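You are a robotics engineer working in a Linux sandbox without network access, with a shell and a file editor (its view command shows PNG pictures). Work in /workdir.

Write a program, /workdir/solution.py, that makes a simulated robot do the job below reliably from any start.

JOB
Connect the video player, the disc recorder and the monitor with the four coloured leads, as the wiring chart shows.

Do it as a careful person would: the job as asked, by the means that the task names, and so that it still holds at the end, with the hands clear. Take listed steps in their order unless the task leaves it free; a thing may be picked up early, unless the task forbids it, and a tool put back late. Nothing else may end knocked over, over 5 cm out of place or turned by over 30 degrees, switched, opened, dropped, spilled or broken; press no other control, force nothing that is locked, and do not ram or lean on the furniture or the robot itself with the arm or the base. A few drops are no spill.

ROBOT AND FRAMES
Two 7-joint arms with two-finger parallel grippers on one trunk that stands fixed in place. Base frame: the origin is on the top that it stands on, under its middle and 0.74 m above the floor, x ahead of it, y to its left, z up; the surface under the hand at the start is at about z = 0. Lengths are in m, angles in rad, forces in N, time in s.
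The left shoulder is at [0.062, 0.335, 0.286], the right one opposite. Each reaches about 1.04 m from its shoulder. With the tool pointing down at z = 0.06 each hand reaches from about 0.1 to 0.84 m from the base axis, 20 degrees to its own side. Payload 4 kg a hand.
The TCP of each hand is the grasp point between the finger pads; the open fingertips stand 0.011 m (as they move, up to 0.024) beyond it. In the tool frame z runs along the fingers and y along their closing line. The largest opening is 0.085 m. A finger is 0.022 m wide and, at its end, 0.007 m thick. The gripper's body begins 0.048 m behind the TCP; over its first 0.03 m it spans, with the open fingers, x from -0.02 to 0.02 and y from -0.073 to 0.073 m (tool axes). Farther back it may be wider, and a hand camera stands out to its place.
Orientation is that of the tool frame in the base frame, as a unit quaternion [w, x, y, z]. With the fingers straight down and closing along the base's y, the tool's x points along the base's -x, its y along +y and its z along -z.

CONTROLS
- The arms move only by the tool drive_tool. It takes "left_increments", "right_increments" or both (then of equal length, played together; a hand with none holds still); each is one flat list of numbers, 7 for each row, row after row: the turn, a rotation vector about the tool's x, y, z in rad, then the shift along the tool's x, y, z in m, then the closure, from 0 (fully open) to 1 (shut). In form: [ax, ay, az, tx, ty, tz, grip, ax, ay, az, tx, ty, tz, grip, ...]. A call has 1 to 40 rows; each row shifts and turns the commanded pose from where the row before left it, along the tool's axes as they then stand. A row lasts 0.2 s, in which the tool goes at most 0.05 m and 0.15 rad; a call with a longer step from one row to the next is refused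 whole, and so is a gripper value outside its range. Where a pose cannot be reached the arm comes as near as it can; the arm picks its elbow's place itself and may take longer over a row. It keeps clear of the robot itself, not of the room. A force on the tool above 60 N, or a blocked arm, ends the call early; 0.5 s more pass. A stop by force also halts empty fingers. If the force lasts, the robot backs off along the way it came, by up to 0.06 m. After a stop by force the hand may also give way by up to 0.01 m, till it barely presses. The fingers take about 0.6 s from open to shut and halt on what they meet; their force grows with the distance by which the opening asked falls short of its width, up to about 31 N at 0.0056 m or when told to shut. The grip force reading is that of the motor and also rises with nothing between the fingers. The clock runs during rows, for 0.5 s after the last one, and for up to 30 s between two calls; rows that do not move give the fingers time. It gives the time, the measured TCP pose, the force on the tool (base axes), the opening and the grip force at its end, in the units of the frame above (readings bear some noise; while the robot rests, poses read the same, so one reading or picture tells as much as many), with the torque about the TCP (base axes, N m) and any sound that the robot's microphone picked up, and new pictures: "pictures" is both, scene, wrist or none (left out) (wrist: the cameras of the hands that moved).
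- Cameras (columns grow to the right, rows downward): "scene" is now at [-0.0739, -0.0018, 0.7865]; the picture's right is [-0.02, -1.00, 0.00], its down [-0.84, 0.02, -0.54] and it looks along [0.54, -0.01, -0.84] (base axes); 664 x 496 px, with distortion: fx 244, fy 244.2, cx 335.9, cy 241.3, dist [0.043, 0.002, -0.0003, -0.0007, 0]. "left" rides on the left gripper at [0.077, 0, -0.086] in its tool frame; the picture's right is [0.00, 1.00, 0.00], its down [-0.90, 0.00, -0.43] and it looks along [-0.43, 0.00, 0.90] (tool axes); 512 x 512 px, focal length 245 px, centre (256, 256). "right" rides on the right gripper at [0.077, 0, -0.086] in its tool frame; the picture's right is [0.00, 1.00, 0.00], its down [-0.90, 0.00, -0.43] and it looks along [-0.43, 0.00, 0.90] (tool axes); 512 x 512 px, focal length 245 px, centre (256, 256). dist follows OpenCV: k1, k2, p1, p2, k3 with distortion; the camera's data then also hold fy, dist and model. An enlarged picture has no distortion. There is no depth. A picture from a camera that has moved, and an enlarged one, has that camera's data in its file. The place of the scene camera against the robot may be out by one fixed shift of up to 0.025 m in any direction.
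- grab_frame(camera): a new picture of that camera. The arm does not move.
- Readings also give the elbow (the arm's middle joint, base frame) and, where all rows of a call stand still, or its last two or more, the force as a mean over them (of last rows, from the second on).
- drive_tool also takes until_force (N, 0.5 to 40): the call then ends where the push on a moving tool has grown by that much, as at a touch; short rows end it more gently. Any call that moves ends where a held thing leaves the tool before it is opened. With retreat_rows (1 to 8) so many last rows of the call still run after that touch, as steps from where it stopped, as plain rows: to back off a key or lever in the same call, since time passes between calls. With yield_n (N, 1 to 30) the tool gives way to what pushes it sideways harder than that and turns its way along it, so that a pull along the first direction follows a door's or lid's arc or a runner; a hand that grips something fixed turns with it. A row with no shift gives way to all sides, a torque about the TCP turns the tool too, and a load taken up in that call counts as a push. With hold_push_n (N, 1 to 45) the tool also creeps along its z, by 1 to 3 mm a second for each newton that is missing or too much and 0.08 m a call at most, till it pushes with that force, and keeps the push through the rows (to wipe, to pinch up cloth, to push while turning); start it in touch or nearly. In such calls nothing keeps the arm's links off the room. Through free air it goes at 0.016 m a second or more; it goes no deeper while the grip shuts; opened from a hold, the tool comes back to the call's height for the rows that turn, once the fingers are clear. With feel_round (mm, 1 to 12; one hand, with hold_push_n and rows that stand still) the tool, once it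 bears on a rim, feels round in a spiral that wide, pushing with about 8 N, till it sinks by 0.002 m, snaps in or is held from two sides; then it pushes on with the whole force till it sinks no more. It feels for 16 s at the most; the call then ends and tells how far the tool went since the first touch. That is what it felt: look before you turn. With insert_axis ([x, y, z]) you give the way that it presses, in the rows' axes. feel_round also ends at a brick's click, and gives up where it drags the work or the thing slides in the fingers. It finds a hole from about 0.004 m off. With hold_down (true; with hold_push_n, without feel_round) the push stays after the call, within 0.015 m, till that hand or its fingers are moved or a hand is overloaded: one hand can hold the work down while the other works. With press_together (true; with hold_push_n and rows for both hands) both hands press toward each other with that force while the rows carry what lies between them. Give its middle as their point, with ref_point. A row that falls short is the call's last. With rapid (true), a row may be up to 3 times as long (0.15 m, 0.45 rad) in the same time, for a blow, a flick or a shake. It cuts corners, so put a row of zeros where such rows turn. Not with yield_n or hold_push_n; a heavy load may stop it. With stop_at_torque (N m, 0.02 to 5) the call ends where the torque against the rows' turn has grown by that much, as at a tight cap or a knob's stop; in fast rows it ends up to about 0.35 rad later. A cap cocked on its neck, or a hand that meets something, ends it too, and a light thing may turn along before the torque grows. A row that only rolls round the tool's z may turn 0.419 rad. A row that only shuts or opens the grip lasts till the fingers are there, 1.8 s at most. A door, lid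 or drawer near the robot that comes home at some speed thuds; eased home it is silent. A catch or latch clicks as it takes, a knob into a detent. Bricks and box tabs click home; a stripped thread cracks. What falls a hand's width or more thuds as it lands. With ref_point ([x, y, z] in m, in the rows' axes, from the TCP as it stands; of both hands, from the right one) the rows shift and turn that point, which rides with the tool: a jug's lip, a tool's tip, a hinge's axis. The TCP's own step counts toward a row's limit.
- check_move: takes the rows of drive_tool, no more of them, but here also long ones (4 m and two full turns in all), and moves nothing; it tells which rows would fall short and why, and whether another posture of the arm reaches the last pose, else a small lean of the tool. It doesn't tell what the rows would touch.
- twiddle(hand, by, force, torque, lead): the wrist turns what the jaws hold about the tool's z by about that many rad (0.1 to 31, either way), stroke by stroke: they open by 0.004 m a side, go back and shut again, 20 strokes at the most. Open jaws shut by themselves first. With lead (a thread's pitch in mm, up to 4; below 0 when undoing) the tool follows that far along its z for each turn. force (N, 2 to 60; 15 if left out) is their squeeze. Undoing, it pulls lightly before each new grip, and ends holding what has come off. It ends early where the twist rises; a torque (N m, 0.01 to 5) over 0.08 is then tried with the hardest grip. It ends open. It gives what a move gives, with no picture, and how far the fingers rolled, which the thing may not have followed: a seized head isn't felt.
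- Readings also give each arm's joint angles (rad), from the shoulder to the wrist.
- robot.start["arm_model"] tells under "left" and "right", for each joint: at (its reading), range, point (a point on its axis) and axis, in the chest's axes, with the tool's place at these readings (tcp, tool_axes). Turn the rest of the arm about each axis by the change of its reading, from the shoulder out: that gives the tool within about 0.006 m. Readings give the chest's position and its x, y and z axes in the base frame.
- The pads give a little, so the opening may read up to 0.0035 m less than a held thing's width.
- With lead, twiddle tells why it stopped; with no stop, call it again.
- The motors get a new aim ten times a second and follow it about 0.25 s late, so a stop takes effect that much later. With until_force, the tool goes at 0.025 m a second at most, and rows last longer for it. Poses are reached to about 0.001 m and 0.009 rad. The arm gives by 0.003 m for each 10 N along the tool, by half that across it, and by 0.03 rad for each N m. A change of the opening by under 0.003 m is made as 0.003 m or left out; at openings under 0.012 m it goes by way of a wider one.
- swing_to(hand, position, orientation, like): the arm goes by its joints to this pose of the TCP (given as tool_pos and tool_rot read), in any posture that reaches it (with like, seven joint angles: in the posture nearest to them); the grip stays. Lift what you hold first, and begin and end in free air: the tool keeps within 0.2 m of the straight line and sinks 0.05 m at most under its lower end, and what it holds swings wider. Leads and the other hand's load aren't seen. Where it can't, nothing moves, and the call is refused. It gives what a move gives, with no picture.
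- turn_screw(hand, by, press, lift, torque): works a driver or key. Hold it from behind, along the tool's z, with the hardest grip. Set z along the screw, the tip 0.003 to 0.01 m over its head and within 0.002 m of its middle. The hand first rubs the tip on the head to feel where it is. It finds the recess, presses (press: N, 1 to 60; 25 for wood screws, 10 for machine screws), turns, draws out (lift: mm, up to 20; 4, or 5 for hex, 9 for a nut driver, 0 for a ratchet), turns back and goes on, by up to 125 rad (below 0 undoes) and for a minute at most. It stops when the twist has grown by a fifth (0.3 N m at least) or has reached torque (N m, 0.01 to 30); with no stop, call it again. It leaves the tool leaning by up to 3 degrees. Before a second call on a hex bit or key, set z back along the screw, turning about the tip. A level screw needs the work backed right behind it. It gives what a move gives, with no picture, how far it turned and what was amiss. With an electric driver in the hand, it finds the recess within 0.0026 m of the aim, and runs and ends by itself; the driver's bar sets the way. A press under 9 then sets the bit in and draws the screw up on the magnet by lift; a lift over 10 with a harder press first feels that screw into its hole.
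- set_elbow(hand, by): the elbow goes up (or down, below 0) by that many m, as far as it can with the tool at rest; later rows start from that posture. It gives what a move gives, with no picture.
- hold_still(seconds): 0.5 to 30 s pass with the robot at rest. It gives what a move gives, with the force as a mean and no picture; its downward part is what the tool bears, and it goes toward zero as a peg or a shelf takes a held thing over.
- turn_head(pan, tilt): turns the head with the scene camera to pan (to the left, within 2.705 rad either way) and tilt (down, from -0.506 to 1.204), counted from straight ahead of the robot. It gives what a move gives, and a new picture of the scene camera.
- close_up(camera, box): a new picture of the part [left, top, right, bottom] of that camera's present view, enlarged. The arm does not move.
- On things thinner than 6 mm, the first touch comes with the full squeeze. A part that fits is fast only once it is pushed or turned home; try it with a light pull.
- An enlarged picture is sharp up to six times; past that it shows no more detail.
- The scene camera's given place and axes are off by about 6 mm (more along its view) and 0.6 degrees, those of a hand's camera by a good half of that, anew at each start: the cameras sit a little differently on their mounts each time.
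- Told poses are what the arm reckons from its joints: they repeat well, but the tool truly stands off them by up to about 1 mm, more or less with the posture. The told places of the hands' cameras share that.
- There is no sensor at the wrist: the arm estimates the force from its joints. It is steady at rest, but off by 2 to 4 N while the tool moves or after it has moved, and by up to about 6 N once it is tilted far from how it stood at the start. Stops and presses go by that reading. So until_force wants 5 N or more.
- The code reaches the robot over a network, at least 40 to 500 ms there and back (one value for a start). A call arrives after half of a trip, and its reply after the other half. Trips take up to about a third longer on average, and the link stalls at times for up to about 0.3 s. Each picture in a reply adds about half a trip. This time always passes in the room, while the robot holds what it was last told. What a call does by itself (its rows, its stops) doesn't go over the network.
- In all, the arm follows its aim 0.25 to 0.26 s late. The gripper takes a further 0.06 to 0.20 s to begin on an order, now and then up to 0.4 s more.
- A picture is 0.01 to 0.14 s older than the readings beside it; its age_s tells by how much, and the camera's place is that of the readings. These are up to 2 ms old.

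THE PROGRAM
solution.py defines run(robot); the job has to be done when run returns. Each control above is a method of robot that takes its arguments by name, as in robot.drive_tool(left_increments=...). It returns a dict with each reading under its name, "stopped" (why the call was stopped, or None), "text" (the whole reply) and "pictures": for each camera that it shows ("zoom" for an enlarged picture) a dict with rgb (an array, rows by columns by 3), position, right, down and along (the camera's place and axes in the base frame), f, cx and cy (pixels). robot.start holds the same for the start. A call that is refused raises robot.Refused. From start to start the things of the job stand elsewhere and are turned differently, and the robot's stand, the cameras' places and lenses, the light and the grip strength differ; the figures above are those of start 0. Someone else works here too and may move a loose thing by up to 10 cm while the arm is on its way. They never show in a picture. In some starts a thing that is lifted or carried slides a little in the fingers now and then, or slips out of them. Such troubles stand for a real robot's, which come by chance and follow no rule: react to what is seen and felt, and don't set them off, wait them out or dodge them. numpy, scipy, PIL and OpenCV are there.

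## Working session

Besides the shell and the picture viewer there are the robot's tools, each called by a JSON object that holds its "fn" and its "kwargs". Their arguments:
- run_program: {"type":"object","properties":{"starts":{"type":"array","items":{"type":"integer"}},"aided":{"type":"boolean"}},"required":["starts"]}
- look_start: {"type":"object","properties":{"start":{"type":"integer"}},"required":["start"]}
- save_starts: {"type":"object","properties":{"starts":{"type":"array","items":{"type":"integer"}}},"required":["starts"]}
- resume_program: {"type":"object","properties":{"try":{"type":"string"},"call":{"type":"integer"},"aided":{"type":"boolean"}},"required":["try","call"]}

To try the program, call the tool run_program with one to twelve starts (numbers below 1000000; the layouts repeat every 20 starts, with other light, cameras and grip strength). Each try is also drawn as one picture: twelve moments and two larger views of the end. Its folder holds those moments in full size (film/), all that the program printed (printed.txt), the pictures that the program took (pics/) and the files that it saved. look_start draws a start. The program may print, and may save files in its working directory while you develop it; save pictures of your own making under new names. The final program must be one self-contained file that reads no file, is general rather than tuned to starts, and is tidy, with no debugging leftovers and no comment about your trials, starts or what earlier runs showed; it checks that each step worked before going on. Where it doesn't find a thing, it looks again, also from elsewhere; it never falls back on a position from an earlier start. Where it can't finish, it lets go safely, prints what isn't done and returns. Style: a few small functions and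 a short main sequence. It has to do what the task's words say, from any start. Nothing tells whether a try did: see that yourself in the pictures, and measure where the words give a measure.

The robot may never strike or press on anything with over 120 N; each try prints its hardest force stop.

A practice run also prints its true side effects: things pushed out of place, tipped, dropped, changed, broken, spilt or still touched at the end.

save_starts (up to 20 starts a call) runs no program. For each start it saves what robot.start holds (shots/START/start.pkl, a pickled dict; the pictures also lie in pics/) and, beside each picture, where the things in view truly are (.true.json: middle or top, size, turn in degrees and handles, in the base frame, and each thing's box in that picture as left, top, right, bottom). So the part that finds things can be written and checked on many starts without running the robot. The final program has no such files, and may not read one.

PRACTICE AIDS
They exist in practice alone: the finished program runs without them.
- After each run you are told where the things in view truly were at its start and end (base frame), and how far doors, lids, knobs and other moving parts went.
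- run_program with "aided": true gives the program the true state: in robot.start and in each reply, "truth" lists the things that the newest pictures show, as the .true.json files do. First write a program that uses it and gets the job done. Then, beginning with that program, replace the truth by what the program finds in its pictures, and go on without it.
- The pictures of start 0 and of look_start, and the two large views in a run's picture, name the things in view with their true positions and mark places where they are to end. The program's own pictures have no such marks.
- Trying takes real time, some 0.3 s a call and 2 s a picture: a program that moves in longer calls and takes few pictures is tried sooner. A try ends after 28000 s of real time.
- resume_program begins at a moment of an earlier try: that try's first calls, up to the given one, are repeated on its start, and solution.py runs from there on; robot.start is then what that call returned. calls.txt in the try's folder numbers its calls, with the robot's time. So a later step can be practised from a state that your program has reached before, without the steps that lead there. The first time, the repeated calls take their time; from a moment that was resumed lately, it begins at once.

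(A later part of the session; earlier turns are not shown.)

View /workdir/tmp/o.png

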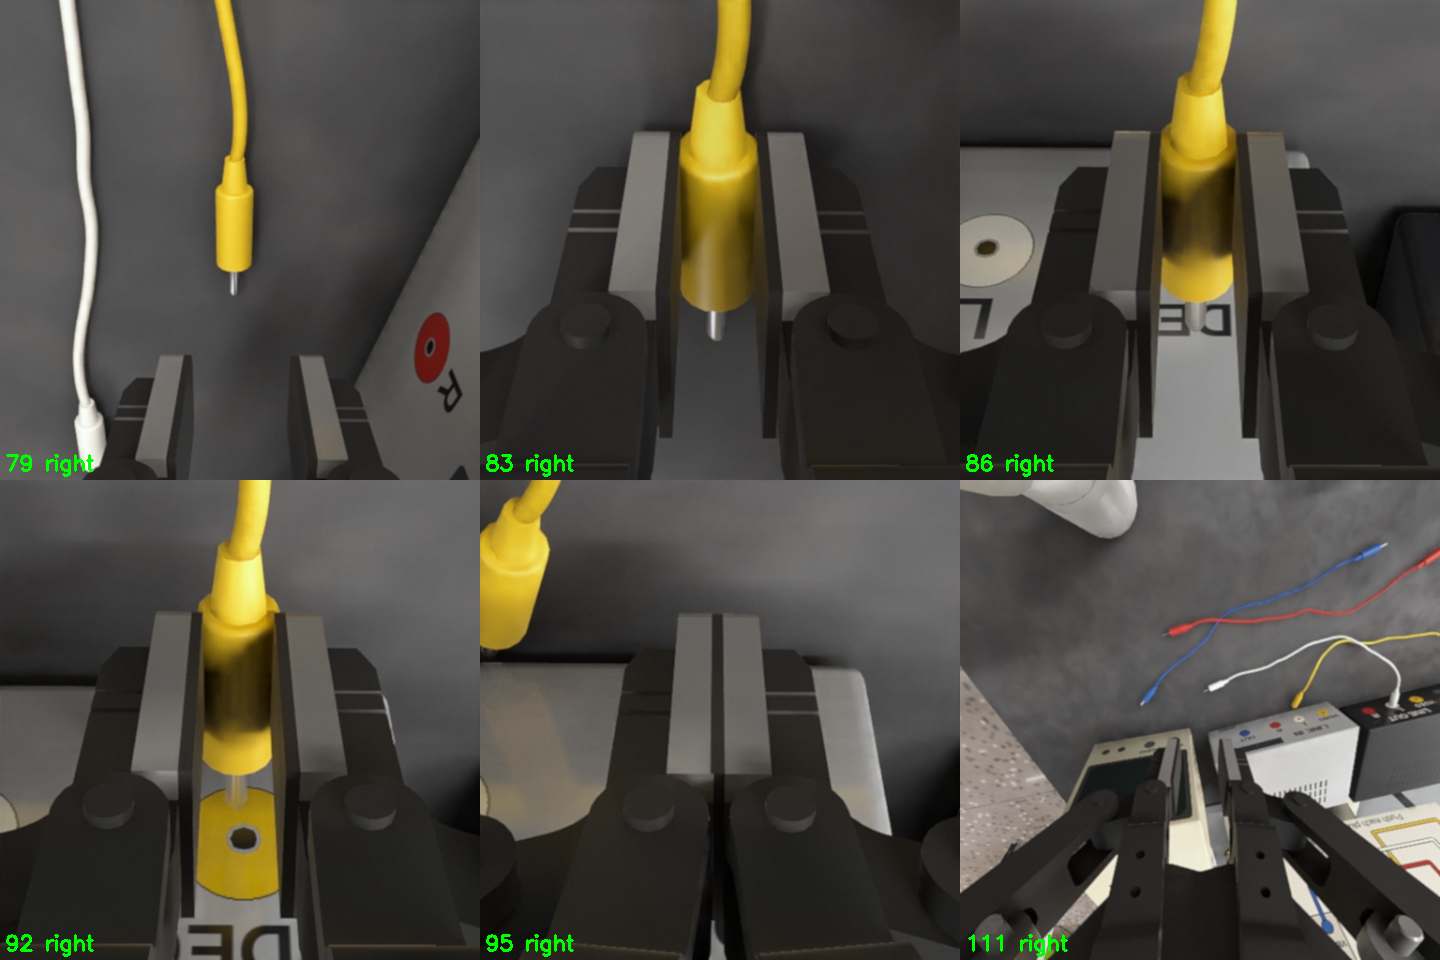

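```bash
cd /workdir && cat src/a_head.py src/b_vision.py src/c_leads.py
```

```text
"""Connect the video player, the disc recorder and the monitor with the four coloured leads.

The hand cameras find the sockets and the plugs. For each plug, one hand picks it up and pushes it
home until it clicks, while the other hand holds the device down.
"""
from collections import Counter, namedtuple
from itertools import islice, product

import cv2
import numpy as np
from scipy.ndimage import map_coordinates
from scipy.optimize import least_squares, minimize
from scipy.spatial.distance import cdist
from scipy.spatial.transform import Rotation

# The wiring chart: each lead joins the two sockets of its own colour.
CHART = {"yellow": ("player", "recorder"), "white": ("player", "recorder"),
         "red": ("player", "recorder"), "blue": ("recorder", "monitor")}
# Each device's depth, width and height, and how far its sockets lie left of the middle of its front.
DEVICES = {"player": ((0.22, 0.36, 0.099), {"yellow": -0.04, "white": -0.09, "red": -0.14}),
           "recorder": ((0.22, 0.27, 0.109), {"yellow": 0.105, "white": 0.055, "red": 0.005, "blue": -0.06}),
           "monitor": ((0.22, 0.21, 0.234), {"blue": 0.07, "grey": 0.02})}
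SOCKET_Z, SOCKET_RADIUS = 0.042, 0.011
# A plug, measured along its axis from the middle of its body: end of the boot, body, tip of the pin.
BOOT_END, HALF_BODY, PIN_TIP, PLUG_RADIUS = -0.025, 0.015, 0.027, 0.006
SIDES = {"left": 1, "right": -1}
UP, STILL = np.array([0.0, 0.0, 1.0]), np.zeros((10, 6))

FINGERTIP, OPENING = 0.0238, 0.022
# Balls round the nearly shut hand, its wrist and its camera: x, y, z and radius in the tool frame.
HAND = np.array([(0, side * y, z, radius) for side in (-1, 1)
                 for y, z, radius in ((0.010, 0.012, 0.012), (0.020, -0.022, 0.016), (0.043, -0.058, 0.020))]
                + [(0, 0, z, 0.045) for z in np.linspace(-0.11, -0.31, 5)]
                + [(x, side * y, z, radius) for side in (-1, 1)
                   for x, y, z, radius in ((0.06, 0.025, -0.155, 0.03), (-0.045, 0.01, -0.107, 0.024))]
                + [(0.082, 0, -0.1, 0.025)])
# Balls round the robot's mast and the feet of its arms, in the base frame.
TRUNK = np.array([(0, 0, z, 0.08 if z < 0.15 else 0.04) for z in np.arange(0, 0.8, 0.05)]
                 + [(0.06, side * 0.33, z, 0.052) for side in (-1, 1) for z in np.linspace(0, 0.28, 7)])


class Setback(Exception):
    """A step did not work; the hands are cleared and the table is looked over again."""


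# ---------------------------------------------------------------- geometry

class Pose(namedtuple("Pose", "p R")):
    """A place and its axes (columns). A plug's pose has the middle of its body and x along its pin."""

    def __matmul__(self, other):
        return Pose(self.p + self.R @ other.p, self.R @ other.R)

    def __add__(self, shift):
        return Pose(self.p + shift, self.R)

    @property
    def inverse(self):
        return Pose(-self.p @ self.R, self.R.T)

    @property
    def heading(self):
        return np.arctan2(self.R[1, 0], self.R[0, 0])


def tool_axes(heading, tilt, roll=0.0):
    """Fingers down with the camera behind them; `tilt` leans the wrist back and `roll` to the right."""
    return Rotation.from_euler("ZXY", [heading, roll, -tilt]).as_matrix() @ np.diag([-1.0, 1.0, -1.0])


def fingertips_at(point, axes):
    return Pose(point - FINGERTIP * axes[:, 2], axes)


def level(heading):
    """The level unit vector of a heading."""
    return np.stack([np.cos(heading), np.sin(heading), np.zeros_like(heading)], -1)


def turn(vector):
    return Rotation.from_rotvec(vector).as_matrix()


def wrap(angle):
    return (angle + np.pi) % (2 * np.pi) - np.pi


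def unit(vector):
    return vector / np.linalg.norm(vector)


def ramp(value, low, high):
    return np.clip((value - low) / (high - low), 0, 1)


def grid(first, second):
    return np.stack(np.meshgrid(first, second, indexing="ij"), -1)


class Device:
    """A device on the table; `place` is the middle of its front (x, y) and the heading into its sockets."""

    def __init__(self, name, place):
        self.name, self.place = name, np.array(place, float)
        self.size, self.sockets = np.array(DEVICES[name][0]), DEVICES[name][1]
        self.filled = set()

    @property
    def axes(self):
        return turn(self.place[2] * UP)

    def point(self, local):
        return np.asarray(local) @ self.axes.T + [*self.place[:2], 0]

    def socket(self, colour):
        return self.point([0, self.sockets[colour], SOCKET_Z])

    def seat(self, colour, roll=0.0):
        """The pose of a plug that is home in a socket."""
        return Pose(self.socket(colour), self.axes) @ Pose(np.array([-HALF_BODY, 0, 0]), turn([roll, 0, 0]))

    def boxes(self):
        """Middles and half sizes, in the device's axes, of its case, what stands behind it, and its plugs."""
        case = (self.size / 2 * [1, 0, 1], self.size / 2)
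        behind = ([self.size[0] + 0.25, 0, 0.14], [0.25, self.size[1] / 2 + 0.1, 0.14])
        plugs = [([-0.022, self.sockets[colour], SOCKET_Z], [0.022, 0.007, 0.007]) for colour in self.filled]
        return np.array([case, behind] + plugs)

    def distance(self, points):
        local = (points - [*self.place[:2], 0]) @ self.axes
        outside = [np.abs(local - middle) - half for middle, half in self.boxes()]
        return np.min([np.linalg.norm(np.maximum(d, 0), axis=-1) + np.minimum(d.max(-1), 0) for d in outside], 0)


# ---------------------------------------------------------------- pictures

class View:
    """A hand camera's picture; `mount` is the camera's shift and turn from its told place."""

    def __init__(self, picture, hand, mount):
        self.hand, self.mount = hand, mount
        self.told = Pose(np.array(picture["position"]), np.array([picture[k] for k in ("right", "down", "along")]).T)
        self.f, self.centre = picture["f"], np.array([picture["cx"], picture["cy"]]) - 0.5
        rgb = picture["rgb"].astype(np.float32)
        coarse = cv2.resize(rgb, (64, 64), interpolation=cv2.INTER_AREA).reshape(-1, 3) + 10
        cast = np.median(coarse / coarse.mean(1, keepdims=True), 0)
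        self.rgb = np.minimum(rgb * cast.max() / cast, 255)

    @property
    def camera(self):
        return Pose(self.told.p + self.told.R @ self.mount[:3], self.told.R @ turn(self.mount[3:]))

    def project(self, points):
        place, axes = self.camera
        local = (points - place) @ axes
        return local[..., :2] / np.maximum(local[..., 2:], 1e-3) * self.f + self.centre

    def on_level(self, pixel, z):
        """Where the ray through a pixel meets a level plane."""
        place, axes = self.camera
        ray = axes @ [*(pixel - self.centre), self.f]
        return place + ray * (z - place[2]) / min(ray[2], -1e-6)

    def resample(self, image, points):
        pixels = self.project(points).astype(np.float32)
        return cv2.remap(image, pixels[..., 0], pixels[..., 1], cv2.INTER_LINEAR)

    def shows(self, points):
        pixels = self.project(points)
        return np.all((pixels > 2) & (pixels < np.array(self.rgb.shape[1::-1]) - 3), -1)


def tint(rgb, colour):
    """How strongly each pixel has a lead's colour; for white, its brightness."""
    r, g, b = np.moveaxis(rgb, -1, 0)
    if colour in ("white", "grey"):
        return rgb.min(-1) / 255
    excess = {"yellow": np.minimum(r, g) - b, "red": r - g - np.abs(g - b), "blue": b - r}[colour]
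    return excess / (rgb.max(-1) + 20)


def coloured_discs(view, colour):
    """Places, at socket height, of the separate patches of a colour that are about as big as a socket."""
    count, labels = cv2.connectedComponents((tint(view.rgb, colour) > 0.2).astype(np.uint8))
    places = []
    for label in range(1, count):
        pixels = np.argwhere(labels == label)[:, ::-1]
        place = view.on_level(pixels.mean(0), SOCKET_Z)
        length = np.ptp(pixels, axis=0).max() / view.f * ((place - view.camera.p) @ view.camera.R[:, 2])
        if len(pixels) >= 8 and 0.011 < length < 0.034 and 0.2 < place[0] < 0.65:
            places.append(place)
    return places


def spot_socket(view, device, colour, reach, rim=True):
    """The pixel of a socket's hole within `reach` of where it is expected, and how clearly it shows.

    Without `rim` only the middle of the coloured disc is used, as seen between the closed fingers.
    """
    step, margin = 0.00025, 0.014
    steps = np.arange(-int((reach + margin) / step), int((reach + margin) / step) + 1) * step
    face = device.socket(colour) + grid(steps, steps) @ device.axes.T[1:]
    patch = view.resample(view.rgb, face)
    edge = int(margin / step)
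    radius = np.linalg.norm(grid(*[np.arange(-edge, edge + 1) * step] * 2), axis=-1)

    def ring(image, inner, outer):
        kernel = ((radius >= inner) & (radius <= outer)).astype(np.float32)
        return cv2.filter2D(image, -1, kernel / kernel.sum())[edge:-edge, edge:-edge]

    band = (0.0034, SOCKET_RADIUS - 0.001 if rim else 0.005)
    disc = ring(patch, *band)
    spread = np.sqrt(np.maximum(ring(patch ** 2, *band) - disc ** 2, 0).sum(-1))
    score = (disc - ring(patch, 0, 0.0018)).max(-1) - 2 * spread
    if rim:
        score += np.linalg.norm(disc - ring(patch, SOCKET_RADIUS + 0.0005, SOCKET_RADIUS + 0.0025), axis=-1)
    if colour not in ("white", "grey"):
        score -= 200 * (tint(disc, colour) < 0.15)
    best = np.unravel_index(np.argmax(cv2.GaussianBlur(score, (0, 0), 1)), score.shape)
    inside = all(0 < index < len(score) - 1 for index in best)
    place = face[best[0] + edge, best[1] + edge]
    return view.project(place), score[best] / (disc[best].max() + 20) * inside * view.shows(place)


def plug_shows(view, device, colour):
    """How clearly a plug stands out of its socket in a picture, from 0 to about 0.5; None if that is out of sight."""
    seat = device.seat(colour)
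    along = np.linspace(-0.028, -0.010, 6) if colour == "white" else np.linspace(-0.024, 0.002, 8)
    points = seat.p + grid(along, np.linspace(-0.016, 0.016, 17)) @ seat.R.T[:2]
    if not view.shows(points).all() or view.project(points)[..., 1].max() > 270:
        return None
    shade = tint(view.resample(view.rgb, points), colour)
    middle = shade[:, 5:-5].max(1)
    if colour == "white":
        return np.median(1 - np.maximum(shade[:, :4].min(1), shade[:, -4:].min(1)) / (middle + 0.01))
    return np.sort(middle)[1]


def guess_devices(view):
    """Rough places of the devices whose socket colours show in a picture."""
    discs = {colour: coloured_discs(view, colour) for colour in ("yellow", "red", "blue")}
    guesses = []
    for yellow, red in product(discs["yellow"], discs["red"]):
        if abs(np.linalg.norm(yellow - red) - 0.10) < 0.012 and yellow[1] - red[1] > 0.06:
            heading = np.arctan2(red[0] - yellow[0], yellow[1] - red[1])
            guesses += [(name, "red", red, heading) for name in ("player", "recorder")]
    guesses += [("monitor", "blue", blue, h) for blue in discs["blue"] for h in np.arange(-0.8, 0.5, 0.03)]
    best = {}
    for name, colour, socket, heading in guesses:
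        device = Device(name, [*(socket - DEVICES[name][1][colour] * level(heading + np.pi / 2))[:2], heading])
        score = likeness(view, device)
        if score > best.get(name, (0.0,))[0]:
            best[name] = (score, device)
    return best


def likeness(view, device):
    """How well a picture agrees with a device at this place; below zero where it does not."""
    def seen(across, heights):
        points = device.point(np.insert(grid(across, heights), 0, 0, -1))
        return view.resample(view.rgb, points)[view.shows(points)]

    offsets = list(device.sockets.values())
    panel = seen(np.linspace(min(offsets) - 0.02, max(offsets) + 0.02, 20), [0.016, 0.024])
    around = {c: seen(y + np.array([-0.006, 0.006]), [SOCKET_Z]) for c, y in device.sockets.items()}
    if len(panel) < 30 or not all(len(pixels) for pixels in around.values()):
        return -1.0
    bright, table = np.median(panel.mean(-1)), np.median(view.rgb[:200])
    if device.name == "monitor":
        grey, screen = around["grey"].mean(), seen(np.linspace(-0.075, 0.075, 16), [0.10, 0.14, 0.18])
        if len(screen) < 10 or np.median(tint(panel, "yellow")) < 0.04 or np.median(screen) > 0.6 * bright:
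            return -1.0
        between = seen(device.sockets["grey"] + np.array([-0.016, 0.016]), [SOCKET_Z]).mean()
        return (between - grey - panel.mean(-1).std()) / bright
    if device.name == "recorder":
        return min(bright / table - 0.8, tint(around["blue"], "blue").mean() - 0.1)
    return min(0.9 - bright / table, tint(around["white"], "white").mean() - bright / 255 - 0.1)


def fit_devices(devices, sightings, mounts=()):
    """Move the devices, and the camera mounts if given, to agree with (view, device, colour, pixel) sightings."""
    parts = [device.place for device in devices] + list(mounts)
    start = np.concatenate(parts)
    leeway = np.concatenate([[0.05, 0.05, 0.05]] * len(devices) + [[0.005] * 3 + [0.008] * 3] * len(mounts))

    def misfit(x):
        for part, values in zip(parts, np.split(start + x * leeway, np.cumsum([len(p) for p in parts]))):
            part[:] = values
        errors = [(view.project(device.socket(colour)) - pixel) / (0.0016 * view.f)
                  for view, device, colour, pixel in sightings]
        return np.concatenate(errors + [x])

    errors = misfit(least_squares(misfit, np.zeros(len(start)), loss="soft_l1").x)
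    return np.median(np.abs(errors[:2 * len(sightings)]))


def hidden_pixels(view, devices, balls):
    """The pixels that show a device, the robot or the camera's own fingers rather than the table."""
    hidden = np.zeros(view.rgb.shape[:2], np.uint8)
    hidden[max(0, int(view.centre[1] + 0.08 * view.f)):] = 1
    cube = np.array(list(product(np.linspace(-1, 1, 6), repeat=3)))
    sphere = cube / np.linalg.norm(cube, axis=1, keepdims=True)
    solids = [device.point(middle + cube * (half + 0.003))
              for device in devices.values() for middle, half in device.boxes()]
    for points in solids + [ball[:3] + (ball[3] + 0.012) * sphere for ball in balls]:
        ahead = points[(points - view.camera.p) @ view.camera.R[:, 2] > 0.02]
        if len(ahead):
            cv2.fillConvexPoly(hidden, cv2.convexHull(view.project(ahead).astype(np.int32)), 1)
    return hidden


def lead_shares(rgb, seen, step):
    """How much each cell of a plan of the table shows of each lead, from 0 to 1."""
    wide, narrow = (int(size / step) | 1 for size in (0.05, 0.007))
    window = cv2.getStructuringElement(cv2.MORPH_ELLIPSE, (narrow, narrow))
    rgb = np.where(seen[..., None], rgb, np.median(rgb[seen], 0) if seen.any() else 0)
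    table = cv2.medianBlur(rgb.astype(np.uint8), wide).astype(np.float32)
    scale, glare = rgb.max(-1) + 20, rgb.min(-1) > np.maximum(205, table.min(-1) + 15)
    shares = {}
    for colour in ("yellow", "red", "blue"):
        excess = tint(rgb, colour) * scale
        share = ramp(excess / np.maximum(cv2.dilate(excess, window), 0.35 * scale), 0.25, 0.6)
        # Glare on a lead would pass for white, so it is given to the colour beside and around it.
        share = np.maximum(share, glare * ramp(cv2.dilate(share, window), 0.5, 0.9) * (colour == "yellow"))
        shares[colour] = cv2.morphologyEx(share, cv2.MORPH_CLOSE, window)
    rise = np.maximum((rgb - table).min(-1), 0) * ramp(np.max(list(shares.values()), 0), 0.7, 0.3)
    least = np.clip(255 - table.min(-1), 25, 15 + 0.6 * table.min(-1))
    shares["white"] = ramp(rise / np.maximum(cv2.dilate(rise, window), least), 0.2, 0.75)
    return shares


class LeadMap:
    """A plan of part of the table with the leads on it, drawn from (view, hidden pixels) pairs."""

    # A plug has its colour on both flanks of its body, on its boot and on the lead behind it, but none beside
    # or before it. Each row: weight, places along and across the plug, and how those across are combined.
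    PATTERN = [(1.0, np.linspace(-0.013, 0.013, 6), [-0.0042, 0.0042], np.min),
               (0.3, [-0.021, -0.025], [0.0], np.max),
               (0.2, [-0.036], np.linspace(-0.009, 0.009, 7), np.max),
               (-0.6, np.linspace(-0.024, 0.015, 6), [-0.011, 0.011], np.max),
               (-0.4, [0.02], [-0.0045, 0.0045], np.max),
               (-0.4, [0.033], np.linspace(-0.012, 0.012, 7), np.max)]

    def __init__(self, views, middle, half_size, step):
        self.corner, self.step = np.subtract(middle[:2], half_size), step
        cells = self.corner + grid(*[np.arange(0, 2 * half, step) for half in half_size])
        points = np.insert(cells, 2, PLUG_RADIUS, -1)
        nearest = np.full(cells.shape[:2], np.inf)
        self.leads = {colour: np.zeros(cells.shape[:2], np.float32) for colour in CHART}
        for view, hidden in views:
            seen = view.shows(points) & (view.resample(hidden, points) == 0)
            distance = np.where(seen, np.linalg.norm(points - view.camera.p, axis=-1), np.inf)
            better, nearest = distance < nearest, np.minimum(distance, nearest)
            for colour, share in lead_shares(view.resample(view.rgb, points), seen, step).items():
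                self.leads[colour][better] = share[better]
        self.unseen = np.isinf(nearest)
        self.points = {colour: cells[share > 0.7] for colour, share in self.leads.items()}

    def plugs(self, colour):
        """Scores and poses of what looks like a loose plug of a colour, the likeliest first."""
        covered = np.max([self.leads[other] for other in CHART if other != colour] + [self.unseen], 0)
        cells = np.argwhere(cv2.GaussianBlur(self.leads[colour], (0, 0), 0.003 / self.step) > 0.68)
        turns = turn(np.arange(0, 2 * np.pi, 0.1)[:, None] * UP)
        score, found = 0, []
        for weight, along, across, combine in self.PATTERN:
            image = np.minimum(self.leads[colour] + (0.5 if weight > 0 else 0.25) * covered, 1)
            offsets = grid(along, across) @ turns[:, None, :2, :2].swapaxes(2, 3) / self.step
            samples = map_coordinates(image, np.moveaxis(cells[:, None, None, None] + offsets, -1, 0), order=1)
            score = score + weight * combine(samples, -1).mean(-1)
        while len(cells) and score.max() > 0.85:
            cell, heading = np.unravel_index(np.argmax(score), score.shape)
            place = np.append(self.corner + cells[cell] * self.step, PLUG_RADIUS)
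            found.append((score.max(), Pose(place, turns[heading])))
            score[np.linalg.norm(cells - cells[cell], axis=1) * self.step < 0.04] = 0
        return found

    def astride(self, colour, place, heading):
        """The place and opening at which the fingers stand on both sides of a lead, or None."""
        along, across = ((self.points[colour] - place[:2]) @ turn(heading * UP)[:2, :2]).T
        between = (np.abs(along) < 0.013) & (np.abs(across) < 0.035)
        if not between.any() or np.ptp(along[between]) < 0.018 or np.ptp(across[between]) > 0.038:
            return None
        aside = (across[between].max() + across[between].min()) / 2
        return place + aside * level(heading + np.pi / 2), np.ptp(across[between]) + 0.008

    def finger_room(self, colour, place, heading, opening=OPENING, ignored=0.0):
        """The gap from the open fingertips astride a lead, and from all between them, to the other leads."""
        points = np.vstack([self.points[other] for other in CHART if other != colour])
        local = np.abs((points - place[:2]) @ turn(heading * UP)[:2, :2])
        return (local[local[:, 1] >= ignored] - [0.011, opening / 2 + 0.007]).max(1).min(initial=0.05)

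    def plug_room(self, colour, plug):
        """The fingers' room at a plug, whose own glare must not pass for the white lead."""
        return self.finger_room(colour, plug.p, plug.heading, ignored=PLUG_RADIUS)


def outline(view, plug):
    """Pixels just inside and just outside the edges of a plug that is seen from behind."""
    towards = (view.camera.p - plug.p) @ plug.R * [0, 1, 1]
    top = unit(towards)
    side = np.cross([1, 0, 0], top)

    def ring(along, radius, angles):
        return [along, 0, 0] + radius * (np.outer(np.sin(angles), side) + np.outer(np.cos(angles), top))

    def flank(start, end, first, last, sign):
        return np.linspace([start, 0, 0] + sign * first * side, [end, 0, 0] + sign * last * side, 6)

    edges = [ring(HALF_BODY, PLUG_RADIUS, np.linspace(-1.1, 1.1, 12)),
             ring(-0.0132, PLUG_RADIUS, np.linspace(1.5, 2.3, 4)),
             ring(-0.0132, PLUG_RADIUS, -np.linspace(1.5, 2.3, 4))]
    edges += [flank(-0.011, 0.013, PLUG_RADIUS, PLUG_RADIUS, sign) for sign in (-1, 1)]
    edges += [flank(-0.0235, -0.019, 0.0033, 0.0039, sign) for sign in (-1, 1)]
    pixels = [view.project(plug.p + edge @ plug.R.T) for edge in edges]
    tangents = np.vstack([np.gradient(edge, axis=0) for edge in pixels])
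    normals = tangents[:, ::-1] * [1, -1] / np.linalg.norm(tangents, axis=1, keepdims=True)
    return np.vstack(pixels), normals


def fit_plug(view, posed, spread):
    """Vary posed(x), within about `spread`, until the plug's outline lies on edges in the picture."""
    scale = view.f / np.linalg.norm(posed(0 * spread).p - view.camera.p)
    image = cv2.GaussianBlur(np.log(view.rgb + 20), (0, 0), 0.0003 * scale)

    def mismatch(x):
        pixels, normals = outline(view, posed(x * spread))
        sides = np.array([pixels + sign * 0.0005 * scale * normals for sign in (-1, 1)], np.float32)
        inside, outside = cv2.remap(image, sides[..., 0], sides[..., 1], cv2.INTER_LINEAR)
        return 0.01 * x @ x - np.tanh(np.abs(inside - outside).max(-1) / 0.5).mean()

    starts = sorted(map(np.array, product(np.linspace(-1.5, 1.5, 7), repeat=len(spread))), key=mismatch)[:4]
    simplex = 0.3 * np.vstack([0 * spread, np.eye(len(spread))])
    best = min((minimize(mismatch, x, method="Nelder-Mead", options={"initial_simplex": x + simplex, "xatol": 0.02})
                for x in starts), key=lambda result: result.fun)
    return posed(best.x * spread), -best.fun


def fit_lying_plug(view, plug):
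    return fit_plug(view, lambda x: plug @ Pose(np.array([x[0], x[1], 0]), turn(x[2] * UP)),
                    np.array([0.003, 0.0012, 0.1]))[0]
```

```bash
cd /workdir && cat src/d_arm.py src/e_plan.py
```

```text
# ---------------------------------------------------------------- arms

class Arm:
    """One arm: its geometry, its readings and its plain moves."""

    def __init__(self, robot, name, readings, heard):
        self.robot, self.name, self.side, self.readings, self.heard = robot, name, SIDES[name], readings, heard
        self.mount, self.opening, self.busy = np.zeros(6), OPENING, False
        model = robot.start["arm_model"][name]
        chest, axes = np.array(robot.start["chest position"]), np.array(robot.start["chest axes"])
        self.modelled, (self.low, self.high) = np.array(model["at"]), np.array(model["range"]).T
        self.pivots = model["point"] @ axes + chest
        self.hinges = np.array([unit(hinge) for hinge in model["axis"] @ axes])
        self.tool = Pose(model["tcp"] @ axes + chest, (model["tool_axes"] @ axes).T)
        self.seeds = np.random.default_rng(0).uniform(self.low, self.high, (160, 7))

    def reading(self, name):
        return np.array(self.readings[f"{self.name}_{name}"])

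    @property
    def joints(self):
        return self.reading("joint angles")

    @property
    def pose(self):
        return Pose(self.reading("tool_pos"), Rotation.from_quat(np.roll(self.reading("tool_rot"), -1)).as_matrix())

    def forward(self, postures):
        """Tool poses, joint pivots and joint axes of an array of postures."""
        axes, shift, pivots, hinges = np.tile(np.eye(3), (len(postures), 1, 1)), 0, [], []
        for pivot, hinge, angles in zip(self.pivots, self.hinges, (postures - self.modelled).T):
            pivots.append(axes @ pivot + shift)
            hinges.append(axes @ hinge)
            axes = axes @ turn(angles[:, None] * hinge)
            shift = pivots[-1] - axes @ pivot
        return Pose(shift, axes) @ self.tool, np.stack(pivots, 1), np.stack(hinges, 1)

    def solve(self, pose, postures, steps):
        """Bend each of the postures towards a tool pose; also tells which of them get there."""
        for _ in range(steps):
            tool, pivots, hinges = self.forward(postures)
            twist = Rotation.from_matrix(pose.R @ tool.R.transpose(0, 2, 1)).as_rotvec()
            error = np.hstack([pose.p - tool.p, 0.3 * twist])
            jacobian = np.concatenate([np.cross(hinges, tool.p[:, None] - pivots), 0.3 * hinges], 2)
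            normal = jacobian.transpose(0, 2, 1) @ jacobian + 2e-4 * np.eye(6)
            change = (jacobian @ np.linalg.solve(normal, error[..., None]))[..., 0]
            change /= np.maximum(1, 2 * np.abs(change).max(1, keepdims=True))
            postures = np.clip(postures + change, self.low + 0.05, self.high - 0.05)
        return postures, np.linalg.norm(error, axis=1) < 1e-3

    def balls(self, postures):
        """Balls (x, y, z, radius) round the hand, the forearm and the upper arm in each posture."""
        tool, pivots, _ = self.forward(np.atleast_2d(postures))
        hand = tool.p[:, None] + HAND[:, :3] @ tool.R.transpose(0, 2, 1)
        links = [pivots[:, a] + share * (pivots[:, b] - pivots[:, a])
                 for a, b, last in ((3, 5, 0.75), (3, 1, 0.6)) for share in np.linspace(0, last, 4)]
        centres = np.concatenate([hand, np.stack(links, 1)], 1)
        return np.insert(centres, 3, np.append(HAND[:, 3], [0.055] * len(links)), 2)

    def call(self, control, **arguments):
        try:
            reply = getattr(self.robot, control)(**arguments)
        except self.robot.Refused as refusal:
            raise Setback(f"{control} was refused: {refusal}")
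        self.readings.update(reply)
        self.heard.update(sound for sound in ("snap", "pop") if sound in str(reply.get("heard")))
        return reply

    def drive(self, steps, **options):
        """Play rows of turns and shifts, with the fingers at their set opening."""
        rows = [float(value) for step in steps for value in (*step, 1 - self.opening / 0.085)]
        return self.call("drive_tool", **{f"{self.name}_increments": rows}, **options)

    def move(self, goal, step=0.025, **options):
        """Take the tool straight to a pose; tells whether it got there."""
        way = self.pose.inverse @ goal
        twist = Rotation.from_matrix(way.R).as_rotvec()
        count = int(min(40, 1 + max(np.linalg.norm(way.p) / step, np.linalg.norm(twist) / 0.12)))
        reply = self.drive([(*twist / count, *way.p @ turn(twist * row / count) / count) for row in range(count)],
                           **options)
        return not reply["stopped"] and np.linalg.norm(self.pose.p - goal.p) < 0.006

    def grip(self, opening):
        self.opening = opening
        self.drive(np.zeros((1, 6)))

    def swing_once(self, goal, posture):
        """One swing by the joints; tells whether the robot accepted it."""
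        try:
            reply = self.call("swing_to", hand=self.name, position=goal.p.tolist(), like=posture.tolist(),
                              orientation=np.roll(Rotation.from_matrix(goal.R).as_quat(), 1).tolist())
        except Setback:
            return False
        if reply["stopped"]:
            raise Setback(f"the {self.name} arm was stopped on its way")
        return True

    def swing(self, posture, halvings=3):
        """Go to a posture; a way that bows out far or is refused is taken in halves, and at last in straight legs."""
        places, axes = self.forward(np.linspace(self.joints, posture, 9))[0]
        bow = np.linalg.norm(places - np.linspace(places[0], places[-1], 9), axis=1).max()
        sag = min(places[0, 2], places[-1, 2]) - places[:, 2].min()
        if bow < 0.13 and sag < 0.035 and self.swing_once(Pose(places[-1], axes[-1]), posture):
            return
        if halvings:
            self.swing((self.joints + posture) / 2, halvings - 1)
            self.swing(posture, halvings - 1)
        elif not self.move(Pose(places[-1], axes[-1])):
            raise Setback(f"the {self.name} arm was stopped on its way")

    def look(self, box=None):
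        reply = self.call("close_up", camera=self.name, box=box) if box else self.call("grab_frame", camera=self.name)
        return View(reply["pictures"]["zoom" if box else self.name], self.name, self.mount)


# ---------------------------------------------------------------- planning

def gaps(balls, others):
    """The gap from each ball to the nearest of some other balls."""
    centres = balls[..., :3].reshape(-1, 3)
    return (cdist(centres, others[:, :3]) - others[:, 3]).min(1).reshape(balls.shape[:-1]) - balls[..., 3]


def clearances(balls, devices, others=None):
    """The smallest gap from each set of balls to each device, to the trunk and, less a margin, to another arm."""
    room = [device.distance(balls[..., :3]) - balls[..., 3] for device in devices.values()]
    room.append(gaps(balls, TRUNK) - 0.01)
    if others is not None:
        room.append(gaps(balls, others) - 0.03)
    return np.min(room, -1)


def hand_room(pose, devices, opening=OPENING):
    centres = HAND[:, :3].copy()
    centres[:6, 1] += np.sign(centres[:6, 1]) * (opening - OPENING) / 2
    return clearances(np.insert(pose.p + centres @ pose.R.T, 3, HAND[:, 3], 1), devices).min()


def postures_for(arm, poses, devices, others=None):
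    """Costs and postures (option, pose, joint) in which an arm can run through poses that lie close together."""
    chain, usable = [arm.seeds], True
    for pose in poses:
        postures, reached = arm.solve(pose, chain[-1], 30 if len(chain) == 1 else 8)
        usable &= reached & (len(chain) == 1 or np.abs(postures - chain[-1]).max(1) < 0.9)
        chain.append(postures)
    chain = np.stack(chain[1:], 1)[usable]
    if not len(chain):
        return np.zeros(0), chain
    balls = arm.balls(chain.reshape(-1, 7)).reshape(*chain.shape[:2], -1, 4)
    room = clearances(balls[:, :, 6:], devices, others).min((0, 2))
    slack = np.minimum(chain - arm.low, arm.high - chain).min(1) * [1, 1, 1, 2, 1, 1, 1]
    stretch = chain[..., 3].min(1)
    elbow = balls[:, :, len(HAND), 2].min(1)
    cost = 6 * np.exp(-slack / 0.15).sum(1) + np.exp(-room / 0.015) + 3 * np.exp(-stretch / 0.3) - 4 * elbow
    usable = (room > 0.003) & (slack.min(1) > 0.12) & (elbow > 0.2)
    return cost[usable], chain[usable]


def travel(starts, goals):
    """The cost of the joints' way between each pair of postures."""
    return 0.4 * cdist(starts, goals, "chebyshev") + 0.25 * cdist(starts, goals)


def route(arm, start, goal, devices, others, anchor=None):
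    """Postures to swing through, keeping clear of everything and within a held lead's length; None if blocked."""
    share = np.linspace(0, 1, 19)[:, None]
    middles = (start + goal) / 2 + np.random.default_rng(1).normal(size=(120, 7)) * [[[0]], [[0.2]], [[0.45]], [[0.8]]]
    for vias in (middles[0, :1], *np.clip(middles[1:], arm.low + 0.1, arm.high - 0.1)):
        vias = vias[:, None]
        ways = np.concatenate([start + share * (vias - start), vias + share * (goal - vias)], 1)
        balls = arm.balls(ways.reshape(-1, 7)).reshape(*ways.shape[:2], -1, 4)
        room = np.array([*clearances(balls, devices, others), (balls[..., 2] - balls[..., 3]).min(-1) - 0.03])
        # The way may run close to a thing only near an end that is itself as close to that thing.
        ramps = np.linspace(0, 0.1, ways.shape[1])
        needed = np.minimum(0.03, np.minimum(room[..., :1] + ramps, room[..., -1:] + ramps[::-1]))
        clear = np.all(room >= needed - 0.005, 0)
        if anchor is not None:
            span = np.linalg.norm(balls[:, :, 0, :3] - anchor, axis=-1)
            clear &= (span < max(LEAD_LENGTH - 0.03, span[0, 0] + 0.01)) & (balls[:, :, 0, 2] < 0.22)
        vias = vias[clear.all(1), 0]
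        if len(vias):
            best = vias[np.argmin(travel(vias, [start, goal]).sum(1))]
            return [goal] if np.allclose(best, middles[0, 0]) else [best, goal]
    return None
```

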